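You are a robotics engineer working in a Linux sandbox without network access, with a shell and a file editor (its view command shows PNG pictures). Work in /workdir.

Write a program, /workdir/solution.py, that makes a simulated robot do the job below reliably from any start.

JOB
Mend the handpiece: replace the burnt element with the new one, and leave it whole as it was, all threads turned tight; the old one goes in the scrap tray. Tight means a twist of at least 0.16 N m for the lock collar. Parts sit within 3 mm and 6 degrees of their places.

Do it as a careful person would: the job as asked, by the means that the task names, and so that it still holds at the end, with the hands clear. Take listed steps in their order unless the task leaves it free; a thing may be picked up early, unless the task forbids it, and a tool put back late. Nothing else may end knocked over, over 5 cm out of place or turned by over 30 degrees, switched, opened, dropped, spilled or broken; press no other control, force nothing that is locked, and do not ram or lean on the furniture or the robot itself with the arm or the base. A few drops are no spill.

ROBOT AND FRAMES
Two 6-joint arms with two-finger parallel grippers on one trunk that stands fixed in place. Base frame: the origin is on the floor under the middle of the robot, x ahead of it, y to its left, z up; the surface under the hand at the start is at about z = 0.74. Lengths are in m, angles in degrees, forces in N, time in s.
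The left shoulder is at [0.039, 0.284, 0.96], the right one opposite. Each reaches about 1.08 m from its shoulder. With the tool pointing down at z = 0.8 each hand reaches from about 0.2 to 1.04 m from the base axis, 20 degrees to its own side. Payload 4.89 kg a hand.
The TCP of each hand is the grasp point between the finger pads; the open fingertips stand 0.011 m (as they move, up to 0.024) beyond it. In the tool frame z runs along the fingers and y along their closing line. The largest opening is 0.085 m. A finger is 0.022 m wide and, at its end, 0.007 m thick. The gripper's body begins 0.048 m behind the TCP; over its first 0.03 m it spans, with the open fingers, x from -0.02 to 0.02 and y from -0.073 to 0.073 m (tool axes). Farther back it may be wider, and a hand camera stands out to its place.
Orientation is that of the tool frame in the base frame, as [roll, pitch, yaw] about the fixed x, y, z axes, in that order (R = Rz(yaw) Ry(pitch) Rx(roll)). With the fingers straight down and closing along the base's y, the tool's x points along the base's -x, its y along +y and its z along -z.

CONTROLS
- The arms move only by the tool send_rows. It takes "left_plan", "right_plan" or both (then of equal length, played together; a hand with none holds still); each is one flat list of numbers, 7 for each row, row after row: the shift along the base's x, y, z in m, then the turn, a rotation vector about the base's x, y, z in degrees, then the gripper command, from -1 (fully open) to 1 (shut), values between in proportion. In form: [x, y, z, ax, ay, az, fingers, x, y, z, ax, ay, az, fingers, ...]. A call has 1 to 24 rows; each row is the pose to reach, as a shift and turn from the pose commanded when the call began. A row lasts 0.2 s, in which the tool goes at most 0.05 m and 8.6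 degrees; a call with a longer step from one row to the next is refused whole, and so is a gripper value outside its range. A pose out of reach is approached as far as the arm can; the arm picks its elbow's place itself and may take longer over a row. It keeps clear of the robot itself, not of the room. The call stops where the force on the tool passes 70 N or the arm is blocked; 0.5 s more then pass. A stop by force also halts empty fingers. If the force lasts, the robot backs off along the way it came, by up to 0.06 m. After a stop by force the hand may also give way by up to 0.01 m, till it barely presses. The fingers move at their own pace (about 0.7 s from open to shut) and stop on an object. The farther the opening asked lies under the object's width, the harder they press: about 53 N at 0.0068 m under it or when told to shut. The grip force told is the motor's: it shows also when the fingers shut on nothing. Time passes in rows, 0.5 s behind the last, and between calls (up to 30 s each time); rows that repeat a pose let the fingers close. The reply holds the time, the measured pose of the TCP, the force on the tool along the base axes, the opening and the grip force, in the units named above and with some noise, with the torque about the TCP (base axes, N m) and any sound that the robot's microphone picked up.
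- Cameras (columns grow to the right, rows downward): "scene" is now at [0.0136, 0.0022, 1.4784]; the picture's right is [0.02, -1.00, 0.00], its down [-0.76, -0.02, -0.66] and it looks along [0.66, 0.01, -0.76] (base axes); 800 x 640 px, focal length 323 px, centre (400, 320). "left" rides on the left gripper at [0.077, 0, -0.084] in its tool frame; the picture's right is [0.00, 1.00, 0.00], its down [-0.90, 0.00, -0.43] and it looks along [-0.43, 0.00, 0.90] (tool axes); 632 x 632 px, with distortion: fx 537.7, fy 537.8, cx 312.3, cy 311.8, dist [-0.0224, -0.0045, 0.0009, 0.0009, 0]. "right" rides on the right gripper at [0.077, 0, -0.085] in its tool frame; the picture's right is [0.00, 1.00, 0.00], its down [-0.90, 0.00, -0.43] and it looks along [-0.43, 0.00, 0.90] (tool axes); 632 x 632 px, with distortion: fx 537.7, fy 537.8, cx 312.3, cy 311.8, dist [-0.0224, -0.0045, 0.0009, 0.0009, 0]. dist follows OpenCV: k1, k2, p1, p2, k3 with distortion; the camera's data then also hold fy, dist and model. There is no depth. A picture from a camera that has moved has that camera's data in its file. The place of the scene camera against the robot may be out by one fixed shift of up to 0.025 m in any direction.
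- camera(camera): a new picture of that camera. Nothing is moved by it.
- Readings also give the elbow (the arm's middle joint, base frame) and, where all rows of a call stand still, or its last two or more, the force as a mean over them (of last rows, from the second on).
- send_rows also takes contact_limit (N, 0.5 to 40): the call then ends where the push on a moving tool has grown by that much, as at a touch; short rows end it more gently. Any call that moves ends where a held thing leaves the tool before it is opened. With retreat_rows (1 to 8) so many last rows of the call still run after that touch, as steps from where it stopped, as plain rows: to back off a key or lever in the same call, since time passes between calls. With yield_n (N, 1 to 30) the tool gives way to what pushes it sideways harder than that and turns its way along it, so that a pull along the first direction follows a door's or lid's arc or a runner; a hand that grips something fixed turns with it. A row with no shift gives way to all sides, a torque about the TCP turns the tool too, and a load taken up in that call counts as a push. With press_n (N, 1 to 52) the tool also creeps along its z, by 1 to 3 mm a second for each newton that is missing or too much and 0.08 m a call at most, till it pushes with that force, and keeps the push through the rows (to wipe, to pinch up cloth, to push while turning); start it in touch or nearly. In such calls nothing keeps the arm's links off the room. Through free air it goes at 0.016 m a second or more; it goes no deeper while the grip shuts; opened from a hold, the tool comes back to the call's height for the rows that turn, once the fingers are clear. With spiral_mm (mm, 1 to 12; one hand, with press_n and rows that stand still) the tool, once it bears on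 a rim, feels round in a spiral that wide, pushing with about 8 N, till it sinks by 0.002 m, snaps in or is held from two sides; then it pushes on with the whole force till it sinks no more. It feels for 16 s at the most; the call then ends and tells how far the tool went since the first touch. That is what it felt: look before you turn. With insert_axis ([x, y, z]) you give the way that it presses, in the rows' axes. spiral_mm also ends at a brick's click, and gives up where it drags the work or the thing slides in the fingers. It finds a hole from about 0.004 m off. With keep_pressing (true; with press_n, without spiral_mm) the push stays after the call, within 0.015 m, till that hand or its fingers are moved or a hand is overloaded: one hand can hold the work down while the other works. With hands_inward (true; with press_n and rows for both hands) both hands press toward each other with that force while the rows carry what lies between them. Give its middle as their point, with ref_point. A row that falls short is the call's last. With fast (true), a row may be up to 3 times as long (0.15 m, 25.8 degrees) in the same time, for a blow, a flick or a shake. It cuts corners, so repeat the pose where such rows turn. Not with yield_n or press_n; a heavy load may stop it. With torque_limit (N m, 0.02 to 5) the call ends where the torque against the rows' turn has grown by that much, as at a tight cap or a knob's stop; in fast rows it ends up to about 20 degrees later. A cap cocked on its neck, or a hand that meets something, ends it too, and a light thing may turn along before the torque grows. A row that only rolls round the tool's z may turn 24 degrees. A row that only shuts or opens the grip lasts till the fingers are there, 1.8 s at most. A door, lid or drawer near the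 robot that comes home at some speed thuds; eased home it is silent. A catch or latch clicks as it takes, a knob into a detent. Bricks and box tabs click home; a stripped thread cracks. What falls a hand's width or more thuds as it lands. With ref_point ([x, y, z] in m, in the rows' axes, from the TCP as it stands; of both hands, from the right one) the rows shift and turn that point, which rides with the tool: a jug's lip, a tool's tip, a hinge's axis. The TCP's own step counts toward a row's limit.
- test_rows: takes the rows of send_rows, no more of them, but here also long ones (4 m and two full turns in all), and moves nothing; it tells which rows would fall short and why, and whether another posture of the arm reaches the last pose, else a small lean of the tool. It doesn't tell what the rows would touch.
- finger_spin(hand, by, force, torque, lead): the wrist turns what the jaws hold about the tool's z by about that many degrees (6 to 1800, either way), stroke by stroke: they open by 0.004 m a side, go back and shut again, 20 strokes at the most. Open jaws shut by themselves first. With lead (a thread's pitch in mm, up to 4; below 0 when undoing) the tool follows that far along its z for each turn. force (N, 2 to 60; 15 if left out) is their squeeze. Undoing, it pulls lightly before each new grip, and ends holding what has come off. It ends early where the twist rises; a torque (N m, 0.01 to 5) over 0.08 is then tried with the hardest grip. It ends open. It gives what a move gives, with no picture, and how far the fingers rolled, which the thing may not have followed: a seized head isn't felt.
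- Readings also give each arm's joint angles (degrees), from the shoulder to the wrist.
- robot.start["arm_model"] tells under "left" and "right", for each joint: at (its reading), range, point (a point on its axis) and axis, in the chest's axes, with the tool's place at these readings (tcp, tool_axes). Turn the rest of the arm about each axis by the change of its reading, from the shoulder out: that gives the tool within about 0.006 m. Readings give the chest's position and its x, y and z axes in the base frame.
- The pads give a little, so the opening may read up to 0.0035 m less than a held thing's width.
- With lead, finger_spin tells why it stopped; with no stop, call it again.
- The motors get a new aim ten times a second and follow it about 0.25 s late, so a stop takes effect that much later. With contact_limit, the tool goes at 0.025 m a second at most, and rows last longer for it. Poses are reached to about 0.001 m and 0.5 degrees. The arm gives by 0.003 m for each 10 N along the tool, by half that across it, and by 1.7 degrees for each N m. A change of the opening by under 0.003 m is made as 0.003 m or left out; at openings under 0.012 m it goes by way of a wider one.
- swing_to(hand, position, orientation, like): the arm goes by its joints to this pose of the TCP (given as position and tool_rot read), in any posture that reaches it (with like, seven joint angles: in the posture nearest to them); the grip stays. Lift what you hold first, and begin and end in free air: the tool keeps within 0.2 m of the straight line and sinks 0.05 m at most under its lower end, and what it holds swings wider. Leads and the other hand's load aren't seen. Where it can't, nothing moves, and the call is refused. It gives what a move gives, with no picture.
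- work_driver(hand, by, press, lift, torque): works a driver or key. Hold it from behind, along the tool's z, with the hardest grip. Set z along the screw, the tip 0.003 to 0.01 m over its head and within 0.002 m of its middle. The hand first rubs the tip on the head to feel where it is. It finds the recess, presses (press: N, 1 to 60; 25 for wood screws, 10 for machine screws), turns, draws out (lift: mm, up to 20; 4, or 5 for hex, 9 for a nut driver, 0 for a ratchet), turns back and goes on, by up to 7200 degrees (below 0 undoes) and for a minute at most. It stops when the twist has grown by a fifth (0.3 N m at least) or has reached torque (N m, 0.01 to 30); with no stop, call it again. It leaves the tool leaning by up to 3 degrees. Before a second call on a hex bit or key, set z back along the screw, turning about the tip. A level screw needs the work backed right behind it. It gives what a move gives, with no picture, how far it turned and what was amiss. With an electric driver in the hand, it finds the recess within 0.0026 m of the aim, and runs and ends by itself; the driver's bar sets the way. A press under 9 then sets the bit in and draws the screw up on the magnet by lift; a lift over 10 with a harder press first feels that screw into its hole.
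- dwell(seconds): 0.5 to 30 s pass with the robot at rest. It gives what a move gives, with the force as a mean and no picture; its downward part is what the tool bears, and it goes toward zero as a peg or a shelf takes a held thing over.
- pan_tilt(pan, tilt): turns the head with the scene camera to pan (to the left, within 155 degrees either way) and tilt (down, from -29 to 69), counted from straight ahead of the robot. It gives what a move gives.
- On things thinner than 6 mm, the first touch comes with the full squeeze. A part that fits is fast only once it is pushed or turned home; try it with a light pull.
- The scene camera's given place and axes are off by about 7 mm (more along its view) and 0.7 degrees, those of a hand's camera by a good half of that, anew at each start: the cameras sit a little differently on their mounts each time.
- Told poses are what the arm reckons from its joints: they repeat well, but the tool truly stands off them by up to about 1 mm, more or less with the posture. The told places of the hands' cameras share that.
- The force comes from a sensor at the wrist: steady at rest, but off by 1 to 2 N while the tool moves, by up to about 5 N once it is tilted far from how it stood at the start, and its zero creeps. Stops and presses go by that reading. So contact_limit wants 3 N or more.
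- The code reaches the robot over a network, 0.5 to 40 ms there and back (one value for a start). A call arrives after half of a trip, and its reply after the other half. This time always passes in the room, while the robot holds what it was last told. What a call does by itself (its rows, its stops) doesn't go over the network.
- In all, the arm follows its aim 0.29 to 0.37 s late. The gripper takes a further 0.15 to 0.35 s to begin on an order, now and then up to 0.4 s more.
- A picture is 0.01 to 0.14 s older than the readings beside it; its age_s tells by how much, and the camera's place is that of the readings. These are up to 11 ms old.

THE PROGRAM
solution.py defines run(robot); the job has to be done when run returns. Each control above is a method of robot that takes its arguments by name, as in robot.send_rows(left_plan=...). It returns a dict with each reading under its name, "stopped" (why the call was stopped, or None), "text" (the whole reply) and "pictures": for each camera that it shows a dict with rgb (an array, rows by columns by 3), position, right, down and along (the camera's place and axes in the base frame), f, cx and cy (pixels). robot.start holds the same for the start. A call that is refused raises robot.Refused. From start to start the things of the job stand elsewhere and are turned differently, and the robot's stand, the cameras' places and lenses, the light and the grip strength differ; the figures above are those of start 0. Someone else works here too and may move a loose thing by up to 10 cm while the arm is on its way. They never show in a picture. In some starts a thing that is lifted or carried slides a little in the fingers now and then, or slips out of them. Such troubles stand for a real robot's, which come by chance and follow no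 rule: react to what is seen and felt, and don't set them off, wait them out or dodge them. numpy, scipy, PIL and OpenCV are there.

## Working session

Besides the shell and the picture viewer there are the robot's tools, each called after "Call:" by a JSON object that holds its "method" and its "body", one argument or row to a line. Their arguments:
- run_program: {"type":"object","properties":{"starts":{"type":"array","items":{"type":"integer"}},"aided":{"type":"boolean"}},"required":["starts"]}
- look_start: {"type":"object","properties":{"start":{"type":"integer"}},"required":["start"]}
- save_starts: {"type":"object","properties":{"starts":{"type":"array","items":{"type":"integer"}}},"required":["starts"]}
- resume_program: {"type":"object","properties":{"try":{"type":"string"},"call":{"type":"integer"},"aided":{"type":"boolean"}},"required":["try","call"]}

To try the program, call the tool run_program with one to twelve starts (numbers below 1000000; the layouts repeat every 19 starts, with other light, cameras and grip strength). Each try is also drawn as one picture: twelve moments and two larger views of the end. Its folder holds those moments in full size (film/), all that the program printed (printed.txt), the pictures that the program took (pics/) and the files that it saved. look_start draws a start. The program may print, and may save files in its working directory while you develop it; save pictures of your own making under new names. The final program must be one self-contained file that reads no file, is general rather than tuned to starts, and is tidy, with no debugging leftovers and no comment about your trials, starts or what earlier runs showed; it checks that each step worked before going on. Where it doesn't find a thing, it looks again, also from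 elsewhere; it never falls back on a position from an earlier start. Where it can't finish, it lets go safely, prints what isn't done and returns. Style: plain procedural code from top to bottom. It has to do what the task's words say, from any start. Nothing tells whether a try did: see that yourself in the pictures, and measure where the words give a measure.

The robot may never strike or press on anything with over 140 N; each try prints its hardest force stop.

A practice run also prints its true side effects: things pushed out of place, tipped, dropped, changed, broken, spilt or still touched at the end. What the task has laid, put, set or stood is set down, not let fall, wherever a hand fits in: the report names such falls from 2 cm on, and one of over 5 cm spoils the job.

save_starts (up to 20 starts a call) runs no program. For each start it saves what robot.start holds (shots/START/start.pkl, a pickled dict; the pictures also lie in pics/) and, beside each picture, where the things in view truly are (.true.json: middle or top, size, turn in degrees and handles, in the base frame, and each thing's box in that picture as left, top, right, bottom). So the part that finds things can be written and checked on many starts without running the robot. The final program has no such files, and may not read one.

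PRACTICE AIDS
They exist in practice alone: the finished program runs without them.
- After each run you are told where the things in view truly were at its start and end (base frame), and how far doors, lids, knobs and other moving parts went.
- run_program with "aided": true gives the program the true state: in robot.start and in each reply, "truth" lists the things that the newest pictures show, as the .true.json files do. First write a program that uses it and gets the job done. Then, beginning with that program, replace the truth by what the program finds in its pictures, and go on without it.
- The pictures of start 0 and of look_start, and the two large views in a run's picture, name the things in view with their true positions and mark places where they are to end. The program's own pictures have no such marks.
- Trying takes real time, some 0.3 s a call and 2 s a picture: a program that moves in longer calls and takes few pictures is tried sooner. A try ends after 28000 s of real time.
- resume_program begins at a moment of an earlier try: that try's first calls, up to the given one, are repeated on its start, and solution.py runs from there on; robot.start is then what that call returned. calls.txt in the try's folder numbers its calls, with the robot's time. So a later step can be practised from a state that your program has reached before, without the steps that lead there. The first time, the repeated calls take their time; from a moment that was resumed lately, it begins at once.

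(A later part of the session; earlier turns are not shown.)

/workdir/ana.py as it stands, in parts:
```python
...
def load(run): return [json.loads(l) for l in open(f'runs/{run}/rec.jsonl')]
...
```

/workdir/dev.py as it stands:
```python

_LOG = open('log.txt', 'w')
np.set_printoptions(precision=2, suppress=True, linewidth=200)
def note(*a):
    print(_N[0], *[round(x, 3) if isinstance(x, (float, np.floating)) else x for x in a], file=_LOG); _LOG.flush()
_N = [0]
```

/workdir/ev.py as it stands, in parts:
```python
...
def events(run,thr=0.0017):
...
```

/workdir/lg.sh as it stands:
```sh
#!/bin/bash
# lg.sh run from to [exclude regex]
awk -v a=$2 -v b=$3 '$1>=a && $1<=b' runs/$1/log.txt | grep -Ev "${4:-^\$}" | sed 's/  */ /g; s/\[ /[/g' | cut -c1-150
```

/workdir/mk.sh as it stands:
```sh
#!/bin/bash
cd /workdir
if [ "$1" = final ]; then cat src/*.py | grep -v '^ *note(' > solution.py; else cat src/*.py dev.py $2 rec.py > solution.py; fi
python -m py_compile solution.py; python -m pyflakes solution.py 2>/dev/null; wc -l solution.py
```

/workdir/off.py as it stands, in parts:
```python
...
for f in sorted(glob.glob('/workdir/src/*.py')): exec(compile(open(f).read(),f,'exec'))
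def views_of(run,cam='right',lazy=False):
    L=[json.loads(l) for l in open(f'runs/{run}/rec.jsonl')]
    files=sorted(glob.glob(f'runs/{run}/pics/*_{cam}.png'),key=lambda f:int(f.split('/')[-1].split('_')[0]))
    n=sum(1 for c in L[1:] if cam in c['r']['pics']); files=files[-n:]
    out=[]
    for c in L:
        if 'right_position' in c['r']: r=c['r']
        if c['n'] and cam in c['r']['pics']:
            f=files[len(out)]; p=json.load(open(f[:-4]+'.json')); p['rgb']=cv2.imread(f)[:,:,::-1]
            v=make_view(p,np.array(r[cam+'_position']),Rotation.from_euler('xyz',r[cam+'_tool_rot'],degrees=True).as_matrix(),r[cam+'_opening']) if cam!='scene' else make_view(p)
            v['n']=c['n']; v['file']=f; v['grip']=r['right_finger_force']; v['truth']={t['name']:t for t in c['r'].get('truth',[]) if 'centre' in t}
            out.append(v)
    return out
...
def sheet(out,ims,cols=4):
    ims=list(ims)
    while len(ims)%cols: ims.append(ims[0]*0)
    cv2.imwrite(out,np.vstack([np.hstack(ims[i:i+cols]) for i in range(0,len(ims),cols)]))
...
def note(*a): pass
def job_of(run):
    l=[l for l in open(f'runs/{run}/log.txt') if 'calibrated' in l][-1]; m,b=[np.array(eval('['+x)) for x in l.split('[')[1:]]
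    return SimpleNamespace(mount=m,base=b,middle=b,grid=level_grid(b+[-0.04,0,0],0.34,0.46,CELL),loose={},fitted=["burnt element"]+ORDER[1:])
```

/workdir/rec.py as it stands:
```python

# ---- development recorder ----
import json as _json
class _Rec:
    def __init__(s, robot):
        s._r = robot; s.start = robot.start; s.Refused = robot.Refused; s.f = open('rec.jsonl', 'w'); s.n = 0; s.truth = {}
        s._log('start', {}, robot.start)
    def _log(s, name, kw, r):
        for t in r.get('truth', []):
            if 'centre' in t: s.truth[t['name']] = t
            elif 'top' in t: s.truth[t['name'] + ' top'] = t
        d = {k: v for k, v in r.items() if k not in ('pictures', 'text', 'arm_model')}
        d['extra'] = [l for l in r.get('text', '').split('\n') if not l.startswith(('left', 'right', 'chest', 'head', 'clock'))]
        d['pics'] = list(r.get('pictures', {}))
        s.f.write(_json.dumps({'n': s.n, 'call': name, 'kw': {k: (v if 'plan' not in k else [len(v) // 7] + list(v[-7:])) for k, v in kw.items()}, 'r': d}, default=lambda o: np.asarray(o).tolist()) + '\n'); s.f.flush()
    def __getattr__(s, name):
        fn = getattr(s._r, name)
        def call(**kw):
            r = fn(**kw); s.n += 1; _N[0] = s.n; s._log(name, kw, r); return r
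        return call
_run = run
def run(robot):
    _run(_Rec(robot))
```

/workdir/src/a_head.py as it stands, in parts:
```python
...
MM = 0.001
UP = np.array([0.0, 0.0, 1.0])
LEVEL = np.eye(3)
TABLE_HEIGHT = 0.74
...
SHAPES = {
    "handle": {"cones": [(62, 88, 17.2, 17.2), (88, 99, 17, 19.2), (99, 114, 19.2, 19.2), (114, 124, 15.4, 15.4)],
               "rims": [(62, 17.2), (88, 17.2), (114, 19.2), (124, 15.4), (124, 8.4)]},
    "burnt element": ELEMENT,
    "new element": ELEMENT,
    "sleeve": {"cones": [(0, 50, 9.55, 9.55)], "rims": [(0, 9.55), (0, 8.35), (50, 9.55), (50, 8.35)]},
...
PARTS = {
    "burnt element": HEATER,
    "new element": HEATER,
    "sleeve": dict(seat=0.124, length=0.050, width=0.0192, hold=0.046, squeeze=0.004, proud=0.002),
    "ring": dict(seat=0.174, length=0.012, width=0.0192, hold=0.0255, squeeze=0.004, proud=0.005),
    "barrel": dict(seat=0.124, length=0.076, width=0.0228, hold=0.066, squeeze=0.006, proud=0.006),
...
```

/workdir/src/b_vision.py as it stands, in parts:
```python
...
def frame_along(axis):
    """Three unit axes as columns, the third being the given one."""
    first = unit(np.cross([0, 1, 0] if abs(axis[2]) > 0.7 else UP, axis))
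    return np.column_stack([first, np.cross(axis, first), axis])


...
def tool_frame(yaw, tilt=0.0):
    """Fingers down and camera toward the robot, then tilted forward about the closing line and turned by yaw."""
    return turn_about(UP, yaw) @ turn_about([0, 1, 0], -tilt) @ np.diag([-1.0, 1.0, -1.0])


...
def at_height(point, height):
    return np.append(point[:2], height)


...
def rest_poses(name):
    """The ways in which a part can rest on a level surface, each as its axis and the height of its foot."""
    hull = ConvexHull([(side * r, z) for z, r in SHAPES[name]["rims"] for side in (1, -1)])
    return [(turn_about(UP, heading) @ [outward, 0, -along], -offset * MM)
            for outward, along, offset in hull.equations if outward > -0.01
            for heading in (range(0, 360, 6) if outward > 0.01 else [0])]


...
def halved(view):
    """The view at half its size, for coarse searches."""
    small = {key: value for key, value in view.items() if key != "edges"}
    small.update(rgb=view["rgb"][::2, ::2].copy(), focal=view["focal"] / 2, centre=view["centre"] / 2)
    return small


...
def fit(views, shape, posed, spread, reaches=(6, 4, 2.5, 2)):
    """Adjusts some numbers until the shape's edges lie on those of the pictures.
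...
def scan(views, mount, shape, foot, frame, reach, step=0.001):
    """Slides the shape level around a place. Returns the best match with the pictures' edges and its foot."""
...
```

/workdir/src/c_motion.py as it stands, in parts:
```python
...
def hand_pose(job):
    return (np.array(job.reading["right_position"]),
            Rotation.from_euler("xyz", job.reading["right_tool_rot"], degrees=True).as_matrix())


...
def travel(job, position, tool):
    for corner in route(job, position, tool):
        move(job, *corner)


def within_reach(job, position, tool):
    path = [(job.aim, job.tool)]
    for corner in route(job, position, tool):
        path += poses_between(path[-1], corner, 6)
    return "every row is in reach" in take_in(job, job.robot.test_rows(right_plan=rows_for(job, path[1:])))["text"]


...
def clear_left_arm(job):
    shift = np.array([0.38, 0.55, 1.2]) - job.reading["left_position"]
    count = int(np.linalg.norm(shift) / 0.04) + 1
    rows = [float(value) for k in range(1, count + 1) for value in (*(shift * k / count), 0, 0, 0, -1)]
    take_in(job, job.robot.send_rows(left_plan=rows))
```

```bash
cd /workdir && python - <<'E'
from ev import *
for r in ('023_start28',):
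    print('\n'.join(e[:130] for e in events(r) if 'in hand' in e))
print('\n'.join(e[:130] for e in events('023_start21') if 'in hand' in e)[-1500:])
E
./lg.sh 023_start28 750 850 'peak|tray'
```

```text
  394-395 t607 burnt element: in hand [ 5.9  0.2 16.9]->[ 5.7  0.4 16.9] tilt 0->75 []
  395-396 t609 burnt element: in hand [ 5.7  0.4 16.9]->[ 5.4  0.1 17.3] tilt 75->90 []
  661-662 t1018 mica sleeve: in hand [ 1.2 -0.2 19.8]->[ 1.1  0.3 19.7] tilt 90->178 []
  774-775 t1222 steel barrel: in hand [ 0.5 -0.  27.3]->[ 1.3  0.3 44.8] tilt 0->0 []
  814-815 t1284 guide ring: in hand [-0.3  0.6 29.9]->[ 0.5  1.3 31. ] tilt 2->0 []
  955-956 t1534 steel barrel: in hand [-1.   0.4 19.3]->[-0.7  0.1 19.5] tilt 92->1 []
  1043-1044 t1690 steel barrel: in hand [-1.   0.6 27.7]->[-0.7  0.3 31. ] tilt 0->0 ['contact_limit']
  1115-1116 t1809 guide ring: in hand [ 0.6  0.4 19.3]->[ 0.7 -0.  16.8] tilt 0->0 []
  1119-1120 t1817 guide ring: in hand [ 0.5  0.3 17.4]->[ 0.4  0.4 15.6] tilt 1->1 ['contact_limit']
  1358-1359 t2238 air nozzle: in hand [11.1 -0.3 19.8]->[11.3  0.2 20.8] tilt 110->90 []
  1447-1448 t2381 air nozzle: in hand [11.1  0.5 20.4]->[11.   0.2 20. ] tilt 109->90 []
  1536-1537 t2524 air nozzle: in hand [11.3 -0.1 19.4]->[11.1 -0.5 19.3] tilt 110->90 []
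 hand [ 1.5  0.  13.9]->[ 1.9 -0.2 13.8] tilt 92->90 []
  913-914 t1528 steel barrel: in hand [ 0.4  0.2 13. ]->[ 0.5  0.2 13.9] tilt 92->90 []
  945-946 t1588 steel barrel: in hand [ 1.4 -0.1 14.4]->[ 1.   0.5 14. ] tilt 92->90 []
  977-978 t1649 steel barrel: in hand [ 1.1  0.4 12.9]->[ 1.3  0.3 12.7] tilt 92->90 []
  1034-1035 t1736 steel barrel: in hand [ 1.2 -0.2 12.7]->[ 1.5 -0.4 12.5] tilt 92->89 []
  1066-1067 t1797 steel barrel: in hand [ 2.3 -0.  14.2]->[ 1.7  0.4 13.9] tilt 92->90 []
  1098-1099 t1858 steel barrel: in hand [ 1.9  0.2 14.1]->[ 1.2 -0.  14.2] tilt 92->90 []
  1130-1131 t1918 steel barrel: in hand [ 0.7  0.4 13.9]->[ 0.7  0.3 13.8] tilt 92->90 []
  1162-1163 t1980 steel barrel: in hand [ 2.  -0.  13.6]->[ 1.3  0.1 13.8] tilt 92->90 []
  1252-1253 t2133 steel barrel: in hand [ 1.3 -0.4 13.9]->[ 0.9 -0.  13.8] tilt 92->90 []
  1284-1285 t2196 steel barrel: in hand [ 1.5  0.2 12.8]->[ 1.  -0.3 12.7] tilt 92->90 []
  1316-1317 t2258 steel barrel: in hand [ 1.3 -0.3 13.1]->[ 0.9  0.2 14. ] tilt 92->90 []
  1348-1349 t2320 steel barrel: in hand [ 1.5 -0.7 12.6]->[ 0.9 -0.2 12.6] tilt 92->90 []
  1349-1350 t2322 steel barrel: in hand [ 0.9 -0.2 12.6]->[ 1.3 -0.1 13.9] tilt 90->87 []
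  1405-1406 t2406 steel barrel: in hand [ 0.4 -0.2 13.9]->[ 1.3 -0.3 13.3] tilt 92->90 []
  1503-1504 t2570 steel barrel: in hand [-14.7   0.3   2.7]->[-15.7  -0.6   3.7] tilt 92->95 []
  1504-1505 t2574 steel barrel: in hand [-15.7  -0.6   3.7]->[-16.2   0.    2.8] tilt 95->2 []
752 follow 3 [0.22 0.02 0. ] 0.81
767 spot barrel 0.564 [388.46 77.03 739.57] [0. -0. 1.]
768 choice 0.0 0.0 -0.0
774 grip barrel 22.7 31.9 [-0.8, 1.4, 0.8]
778 hold barrel 0.334 0.014
783 lowered barrel [-0.11 0.06 17.27] [-0.2, 1.8, 1.1]
786 lowered barrel [0.79 0.46 17.27] [-1.5, 0.4, 0.8]
789 lowered barrel [-0.31 0.46 17.17] [-0.2, 1.3, 0.9]
792 lowered barrel [0.49 -0.64 17.07] [-0.7, 1.3, 1.7]
795 lowered barrel [-0.21 0.46 16.97] [-0.2, 0.7, 0.8]
798 lowered barrel [-0.11 -0.54 16.97] [-0.6, 1.4, 1.7]
801 lowered barrel [0.99 -0.34 17.07] [-0.6, 0.9, 1.1]
804 lowered barrel [-0.41 0.66 20.27] [-0.5, 1.1, 0.9]
807 lowered barrel [-1.21 -1.24 24.17] [-0.9, 0.5, -0.5]
810 lowered barrel [1.49 1.16 20.17] [-0.3, 0.6, 1.6]
813 lowered barrel [-1.71 0.16 17.37] [0.4, 1.4, 1.4]
816 lowered barrel [1.39 -0.44 17.17] [-0.9, 1.4, 2.0]
819 lowered barrel [0.29 0.66 17.07] [-1.0, 1.8, 1.3]
821 TROUBLE the barrel does not go into its place
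823 choice 0.001 0.0 0.0
827 TROUBLE the barrel can't be set down there
829 choice 0.001 0.0 0.0
833 TROUBLE the barrel can't be set down there
835 choice 0.001 0.0 0.0
839 TROUBLE the barrel can't be set down there
840 TROUBLE the barrel is not in the fingers
```

```bash
cd /workdir && ./lg.sh 023_start24 405 600 'peak|tray|spot [^n]|spot noz|STOCK' | head -24; python ana.py 023_start24 439 443 'new el' collar | cut -c1-260; ./lg.sh 023_start27 538 660 'tray|spot' 
```

```text
422 found new element 0.651 [422.35 -88.92 748.15] [-0.21 -0.98 -0.02] [420.4 -105.34 740.4 ]
429 follow 0 [-0.25 0.06 0. ] 0.723
444 spot new element 0.605 [422.14 -89.34 748.77] [-0.21 -0.98 -0.02]
445 choice 27.576 77.81 -15.001
449 TROUBLE something is in the way of the fingers at the new element
469 spot new element 0.533 [421.05 -88.48 747.87] [-0.21 -0.98 -0.06]
475 follow 0 [-0.08 0.11 0. ] 0.718
490 spot new element 0.551 [421.86 -88.91 748.56] [-0.22 -0.98 -0.05]
491 choice 29.847 -102.437 -14.997
495 TROUBLE something is in the way of the fingers at the new element
515 spot new element 0.533 [421.17 -88.71 748.66] [-0.21 -0.98 -0.07]
521 follow 0 [0.01 0.23 0. ] 0.71
536 spot new element 0.507 [421.78 -88.97 749.73] [-0.21 -0.98 -0.06]
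537 choice 28.439 -102.28 30.004
541 TROUBLE something is in the way of the fingers at the new element
561 spot new element 0.528 [421.01 -88.7 747.65] [-0.21 -0.98 -0.06]
567 follow 0 [-0.14 0.05 0. ] 0.654
582 spot new element 0.486 [421.77 -88.79 749.02] [-0.19 -0.98 -0.06]
583 choice 30.532 78.791 14.993
587 TROUBLE something is in the way of the fingers at the new element
439 camera camer=right  <elem [0.415,-0.124,0.747] y167.0 t91> <coll [0.387,-0.123,0.749] y33.0 t0>
440 test_r r18(0.0,0.1,-0.0|110) every row is in reach <elem [0.415,-0.124,0.747] y167.0 t91> <coll [0.387,-0.123,0.749] y33.0 t0>
441 send_r r3(0.0,0.0,58.0|0) t684 [0.4148,-0.1232,0.9135] [180.0,-0.2,70.1] F[0.1,-0.2,-1.0] Tz0.01 o85.3 g0  <elem [0.415,-0.124,0.747] y167.0 t91> <coll [0.387,-0.123,0.749] y33.0 t0>
442 send_r r15(0.1,0.1,-0.0|110) t688 [0.4148,-0.1231,0.9136] [179.9,-0.1,179.9] F[0.2,-0.2,-0.5] Tz-0.01 o85.3 g0  <elem [0.415,-0.124,0.747] y167.0 t91> <coll [0.387,-0.123,0.749] y33.0 t0>
443 send_r r3(0.1,-0.0,-58.1|0) t689 [0.4152,-0.123,0.855] [180.0,0.1,179.8] F[0.3,0.1,-0.2] Tz0.02 o85.3 g0  <elem [0.415,-0.124,0.747] y167.0 t91> <coll [0.387,-0.123,0.749] y33.0 t0>
538 DROP ('barrel', 1) [-169.91 130.05 147.74]
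539 TROUBLE the barrel is not in the fingers
561 peak [265.63 29.94 739.9 ] 0.588
561 peak [463.13 129.94 739.9 ] 0.491
561 peak [455.63 164.94 739.9 ] 0.395
561 peak [553.13 264.94 739.9 ] 0.379
561 peak [468.13 94.94 739.9 ] 0.33
576 found barrel 0.173 [272.39 38.31 769.35] [-0.99 -0.12 0. ] [264.82 37.97 739.9 ]
592 found barrel 0.11 [448.13 124.54 754.39] [0.39 0.92 0.06] [463.11 132.29 739.9 ]
608 found barrel 0.19 [435.72 182.11 768.13] [0.61 -0.79 -0. ] [458.72 151.77 739.9 ]
624 found barrel 0.255 [528.47 251.79 757.31] [0.97 -0.23 -0.05] [552.12 264.17 739.9 ]
640 found barrel 0.152 [421.05 88.63 755.33] [0.51 0.86 0.02] [470.33 105.06 739.9 ]
656 found barrel 0.234 [431.72 193.13 817.2 ] [-0. 0. -1.] [430.72 192.46 739.9 ]
656 STOCK barrel missing ['barrel'] true [-169.63 130.56 38.1 ] 0 believed [-169.91 130.03 37.8 ] 0
```

```bash
cd /workdir && cat > sv.py <<'E'
import sys
from off import *
ims=[]
for a in sys.argv[1:]:
    run,lo,hi=a.split(':')
    for v in views_of(run,lo=int(lo),hi=int(hi)):
        im=cv2.resize(cv2.imread(v['file'])[::-1,::-1],(420,420)); cv2.putText(im,f"{run[4:]} {v['n']}",(5,410),0,0.6,(255,255,0),2); ims.append(im)
sheet('v/a.png',ims,3)
E
python - <<'E'
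s=open('/workdir/off.py').read()
s=s.replace("lazy=False):","lo=0,hi=1e9):").replace("    out=[]\n    for c in L:","    out=[];k=-1\n    for c in L:").replace("            f=files[len(out)];","            k+=1\n            if not lo<=c['n']<=hi: continue\n            f=files[k];")
open('/workdir/off.py','w').write(s)
E
python sv.py 023_start24:425:440 023_start27:642:656
```

```text
(no output)
```

View /workdir/v/a.png

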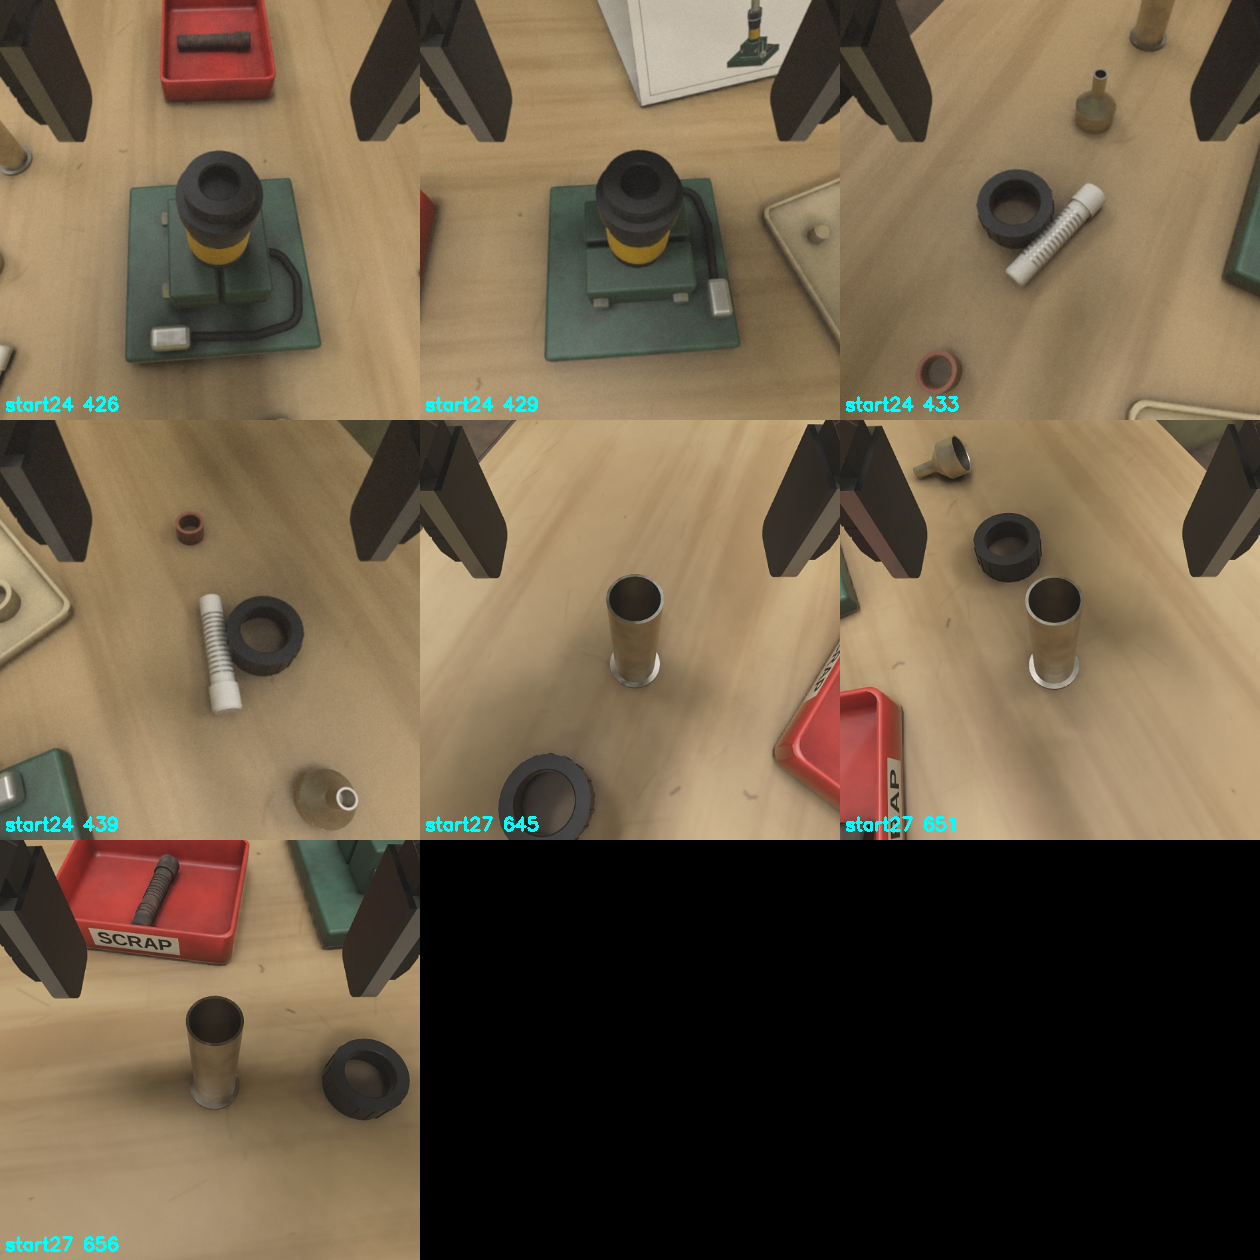

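```bash
cd /workdir && cat > t10.py <<'E'
from off import *
import time
run='023_start27'; job=job_of(run); V=views_of(run,lo=642,hi=656)
spot=np.array([430.72,192.46,739.9])*MM; name='barrel'
C=[halved(v) for v in V]
for sup in (0,0.002,0.004):
    G=[]
    for axis,h in rest_poses(name):
        foot=at_height(spot-axis*0.038,spot[2]+sup+h)
        G.append(scan(C,job.mount,SHAPES[name],foot,frame_along(axis),0.03,0.0015)+(axis,))
    G.sort(key=lambda g:-g[0]); print(sup,[(round(g[0],2),g[2]) for g in G[:3]],[(i,round(g[0],2),g[1]*1e3) for i,g in enumerate(G) if g[2][2]>0.9])
print(scan(C,job.mount,SHAPES[name],spot,LEVEL,0.016,0.0015))
E
python t10.py
cat > x4.py <<'E'

def run(robot):
    job = SimpleNamespace(robot=robot, reading=robot.start, gap=0.03, held=None, mount=np.zeros(6), open_fits=0,
                          base=np.array([0.6, 0, TABLE_HEIGHT]), fitted=["burnt element"])
    job.aim, job.tool = hand_pose(job)
    clear_left_arm(job)
    for p in ((0.37,-0.25),(0.37,0.0),(0.37,0.22),(0.45,0.0),(0.27,0.0),(0.6,0.25)):
        travel(job, np.array([*p,0.97]), tool_frame(0))
        note(p)
        for tilt in (60,45,30,-30,-45,-60):
            s=''
            for yaw in range(-135,210,30):
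                t=tool_frame(yaw,tilt)
                s+='#' if within_reach(job,np.array([*p,0.755 if tilt>0 else 0.78])-0.015*t[:,2],t) else '.'
            note(f'{tilt:4d}',s)
E
./mk.sh dev x4.py
```

```text
0 [(np.float64(0.38), array([0., 0., 1.])), (np.float64(0.33), array([ 0.,  0., -1.])), (np.float64(0.21), array([0.21, 0.98, 0.  ]))] [(0, np.float64(0.38), array([430.72, 192.46, 739.9 ]))]
0.002 [(np.float64(0.37), array([0., 0., 1.])), (np.float64(0.31), array([ 0.,  0., -1.])), (np.float64(0.21), array([0.21, 0.98, 0.  ]))] [(0, np.float64(0.37), array([432.22, 190.96, 741.9 ]))]
0.004 [(np.float64(0.35), array([0., 0., 1.])), (np.float64(0.28), array([ 0.,  0., -1.])), (np.float64(0.22), array([ 0.21, -0.98, -0.04]))] [(0, np.float64(0.35), array([432.22, 190.96, 743.9 ]))]
(np.float64(0.6184889793395996), array([0.43, 0.19, 0.74]))
1387 solution.py
```

Call:
{"method": "run_program", "body": {
  "starts": [21],
  "aided": true
}}

```text
start 21: the program ran to its end; ended at 37 s after 447 calls; force stops 0; side effects: none; picture: runs/024_start21/film.png
truly, at the start (base frame, m): steel barrel middle [0.569, -0.097, 0.902], turned -87.0 degrees; new element middle [0.565, -0.231, 0.779], turned -105.0 degrees; lock collar middle [0.569, -0.097, 0.865], turned -87.0 degrees; air nozzle middle [0.569, -0.097, 0.948], turned -87.0 degrees; scrap tray top [0.534, 0.094, 0.744], turned -67.0 degrees; clamped handle middle [0.569, -0.097, 0.802], turned -87.0 degrees; scrap tray middle [0.534, 0.094, 0.754], turned -67.0 degrees; spares tray middle [0.583, -0.287, 0.75], turned -105.0 degrees
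truly, at the end (base frame, m): steel barrel middle [0.569, -0.097, 0.902], turned -87.0 degrees; lock collar middle [0.569, -0.097, 0.865], turned -87.0 degrees; air nozzle middle [0.569, -0.097, 0.948], turned -87.0 degrees; scrap tray top [0.534, 0.094, 0.744], turned -67.0 degrees; screen cloth middle [0.548, 0.403, 0.761], its own corners [[0.65, 0.417, 0.746], [0.611, 0.434, 0.741], [0.459, 0.466, 0.741], [0.568, 0.3, 0.747]], 24% lying open; scrap tray middle [0.534, 0.094, 0.754], turned -67.0 degrees; microscope stand middle [0.87, 0.431, 0.855], turned -87.0 degrees; clamped handle middle [0.569, -0.097, 0.802], turned -87.0 degrees
```

```bash
cd /workdir && cut -d' ' -f2- runs/024_start21/log.txt | paste - - - - - - - ; python - <<'E'
from ana import *
from collections import Counter
import re
L=load('024_start21')
print(Counter(re.sub(r'[\d.-]+','N',' '.join(c['r']['extra']))[:200] for c in L if c['call']=='test_rows').most_common(5))
E
```

```text
(0.37, -0.25)	  60 ####....###.	  45 ####....###.	  30 ####...####.	 -30 .#########..	 -45 ..########..	 -60 ..########..
(0.37, 0.0)	  60 .####..#####	  45 ############	  30 ############	 -30 ############	 -45 ############	 -60 .##########.
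(0.37, 0.22)	  60 .......####.	  45 ..#..#######	  30 .##..#######	 -30 .########..#	 -45 .#####.....#	 -60 .####.......
(0.45, 0.0)	  60 ####..######	  45 ############	  30 ############	 -30 ############	 -45 ############	 -60 ###########.
(0.27, 0.0)	  60 .#......####	  45 .##....#####	  30 .###..######	 -30 .###########	 -45 .###########	 -60 ..######....
(0.6, 0.25)	  60 ....######..	  45 ....######..	  30 ....######..	 -30 ............	 -45 ............	 -60 ............
[('every row is in reach', 290), ('', 142)]
```

```bash
cd /workdir && ls runs/024_start21; grep -v "in reach" runs/024_start21/calls.txt | sed -n '8,12p' | cut -c1-300; cat > t11.py <<'E'
from off import *
import sys
TN={'nozzle': 'air nozzle', 'collar': 'lock collar', 'barrel': 'steel barrel', 'ring': 'guide ring', 'sleeve': 'mica sleeve','new element':'new element'}
for d in sorted(glob.glob('runs/02[23]*')):
    run=d[5:]; job=job_of(run)
    for l in open(d+'/log.txt'):
        w=l.split()
        if w[1]!='hold': continue
        name=' '.join(w[2:-2]); n=int(w[0]); v=views_of(run,lo=n,hi=n)[0]
        t=v['truth'][TN[name]]; rel=(np.array(t['centre'])-PARTS[name]['length']/2*UP-v['tcp'])@v['tool']
        foot=v['tcp']+v['tool']@[0,0,PARTS[name]['hold']]; R=[]
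        for start in np.arange(-0.012,0.0301,0.002):
            sh,share=fit([v],SHAPES[name],lambda x:(foot+v['tool']@(x+start*UP),LEVEL,job.mount),[0.00002,0.0005,0.001],(4,3,2))
            R.append((share,(start+sh[2])*1e3))
        b=max(R); o=max(r for r in R if abs(r[1]-b[1])>3)
        print(run[9:],name[:4],'true',((rel-[0,0,PARTS[name]['hold']])*1e3).round(1)[[0,2]],'best %.2f %.1f other %.2f %.1f'%(*b,*o),end=' | ')
    print()
E
python t11.py | sed 's/  */ /g; s/true//g; s/best//g; s/other/\//g'
```

```text
calls.txt
film
film.png
log.txt
pics
printed.txt
rec.jsonl
solution.py
8 7.1 s test_rows
9 7.1 s test_rows
10 7.2 s test_rows
11 7.2 s test_rows
12 7.2 s test_rows
17 new  [0.4 0.4]  0.57 -0.0 / 0.39 -10.2 | 17 slee  [-0.1 0.7]  0.37 5.8 / 0.31 2.0 | 17 ring  [-0.1 -0.3]  0.74 0.2 / 0.35 11.9 | 17 barr  [0.5 0.3]  0.89 1.1 / 0.36 -3.5 | 17 coll  [0.6 0.9]  0.53 0.6 / 0.24 19.9 | 17 nozz  [0.3 0.5]  0.91 0.7 / 0.36 14.5 | 
20 new  [-0.5 -0.5]  0.41 -1.4 / 0.33 12.5 | 20 slee  [ 0. -1.3]  0.73 0.4 / 0.41 3.9 | 20 ring  [-0.7 -0.5]  0.59 -0.7 / 0.36 11.0 | 20 barr  [ 0.2 -0.5]  0.92 0.6 / 0.40 -6.3 | 20 coll  [-0.1 -0.3]  0.67 0.6 / 0.27 19.4 | 20 nozz  [-0.1 0.2]  0.94 1.1 / 0.41 15.3 | 
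3 new  [-0.6 -0.6]  0.61 -0.9 / 0.42 12.6 | 3 slee  [-0.7 0.2]  0.75 0.4 / 0.36 7.8 | 3 ring  [-0.7 -4.7]  0.74 -3.9 / 0.38 7.8 | 3 barr  [-0.6 -0.2]  0.73 -0.2 / 0.42 -3.5 | 3 coll  [-0.3 0.6]  0.69 1.1 / 0.26 20.2 | 3 nozz  [ 0.5 -0.1]  0.86 1.2 / 0.33 6.1 | 
21 new  [-0. -0.2]  0.68 -1.6 / 0.46 12.3 | 21 slee  [ 0.5 -0.4]  0.75 0.5 / 0.37 5.8 | 21 ring  [ 0.2 -0.3]  0.76 0.8 / 0.38 12.6 | 21 barr  [ 1. -0.3]  0.95 1.1 / 0.37 5.7 | 21 coll  [ 0.6 -0. ]  0.74 1.1 / 0.31 20.3 | 21 nozz  [ 0.5 -0.4]  0.94 0.6 / 0.41 4.1 | 
22 new  [-0.4 0.4]  0.60 -0.9 / 0.46 -8.2 | 22 slee  [ 0.4 -0.7]  0.60 0.4 / 0.31 9.9 | 22 ring  [-0.3 -0. ]  0.76 1.0 / 0.36 12.8 | 22 barr  [0.2 0.5]  0.69 0.0 / 0.33 26.1 | 22 coll  [0.1 0.5]  0.63 1.0 / 0.27 19.6 | 22 nozz  [ 0.8 -0.4]  0.95 1.2 / 0.37 5.7 | 


25 new  [0. 0.]  0.63 -1.7 / 0.54 1.7 | 25 slee  [-0.1 -0.2]  0.60 0.2 / 0.28 20.5 | 25 ring  [-0.2 -0.5]  0.74 -0.3 / 0.40 11.4 | 25 barr  [0.9 0.1]  0.84 0.6 / 0.36 -3.5 | 25 coll  [0.1 0.4]  0.72 0.3 / 0.25 19.1 | 25 nozz  [0.9 0.5]  0.84 0.7 / 0.38 14.5 | 
26 new  [0.4 0.4]  0.60 -0.2 / 0.44 -12.9 | 26 slee  [-0.2 -0.2]  0.63 0.0 / 0.32 -11.9 | 26 ring  [0.2 0.6]  0.77 0.7 / 0.41 12.4 | 26 barr  [0.2 0.1]  0.93 0.5 / 0.37 -3.7 | 26 coll  [-0.4 0.4]  0.69 0.3 / 0.27 18.9 | 26 nozz  [ 0.7 -0.6]  0.94 0.5 / 0.39 14.5 | 
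27 new  [-0.4 -0.3]  0.48 -1.9 / 0.42 -10.2 | 27 slee  [-0.3 -0.5]  0.78 0.1 / 0.34 14.2 | 27 ring  [ 0.1 -1.2]  0.78 -0.4 / 0.39 11.5 | 
28 new  [0. 0.2]  0.48 -0.3 / 0.33 -12.0 | 28 slee  [-0.4 -1.2]  0.53 -0.1 / 0.29 3.8 | 28 ring  [-0.6 -0.3]  0.56 0.3 / 0.36 11.9 | 28 barr  [ 0.9 16.5]  0.89 18.6 / 0.55 22.1 | 28 barr  [0.4 0.2]  0.72 0.1 / 0.35 -7.8 | 28 ring  [ 0.7 -2.7]  0.75 -1.8 / 0.43 9.9 | 28 barr  [-0.3 0.2]  0.68 -0.8 / 0.41 2.6 | 28 coll  [-0.4 0.1]  0.66 0.7 / 0.23 19.1 | 
```

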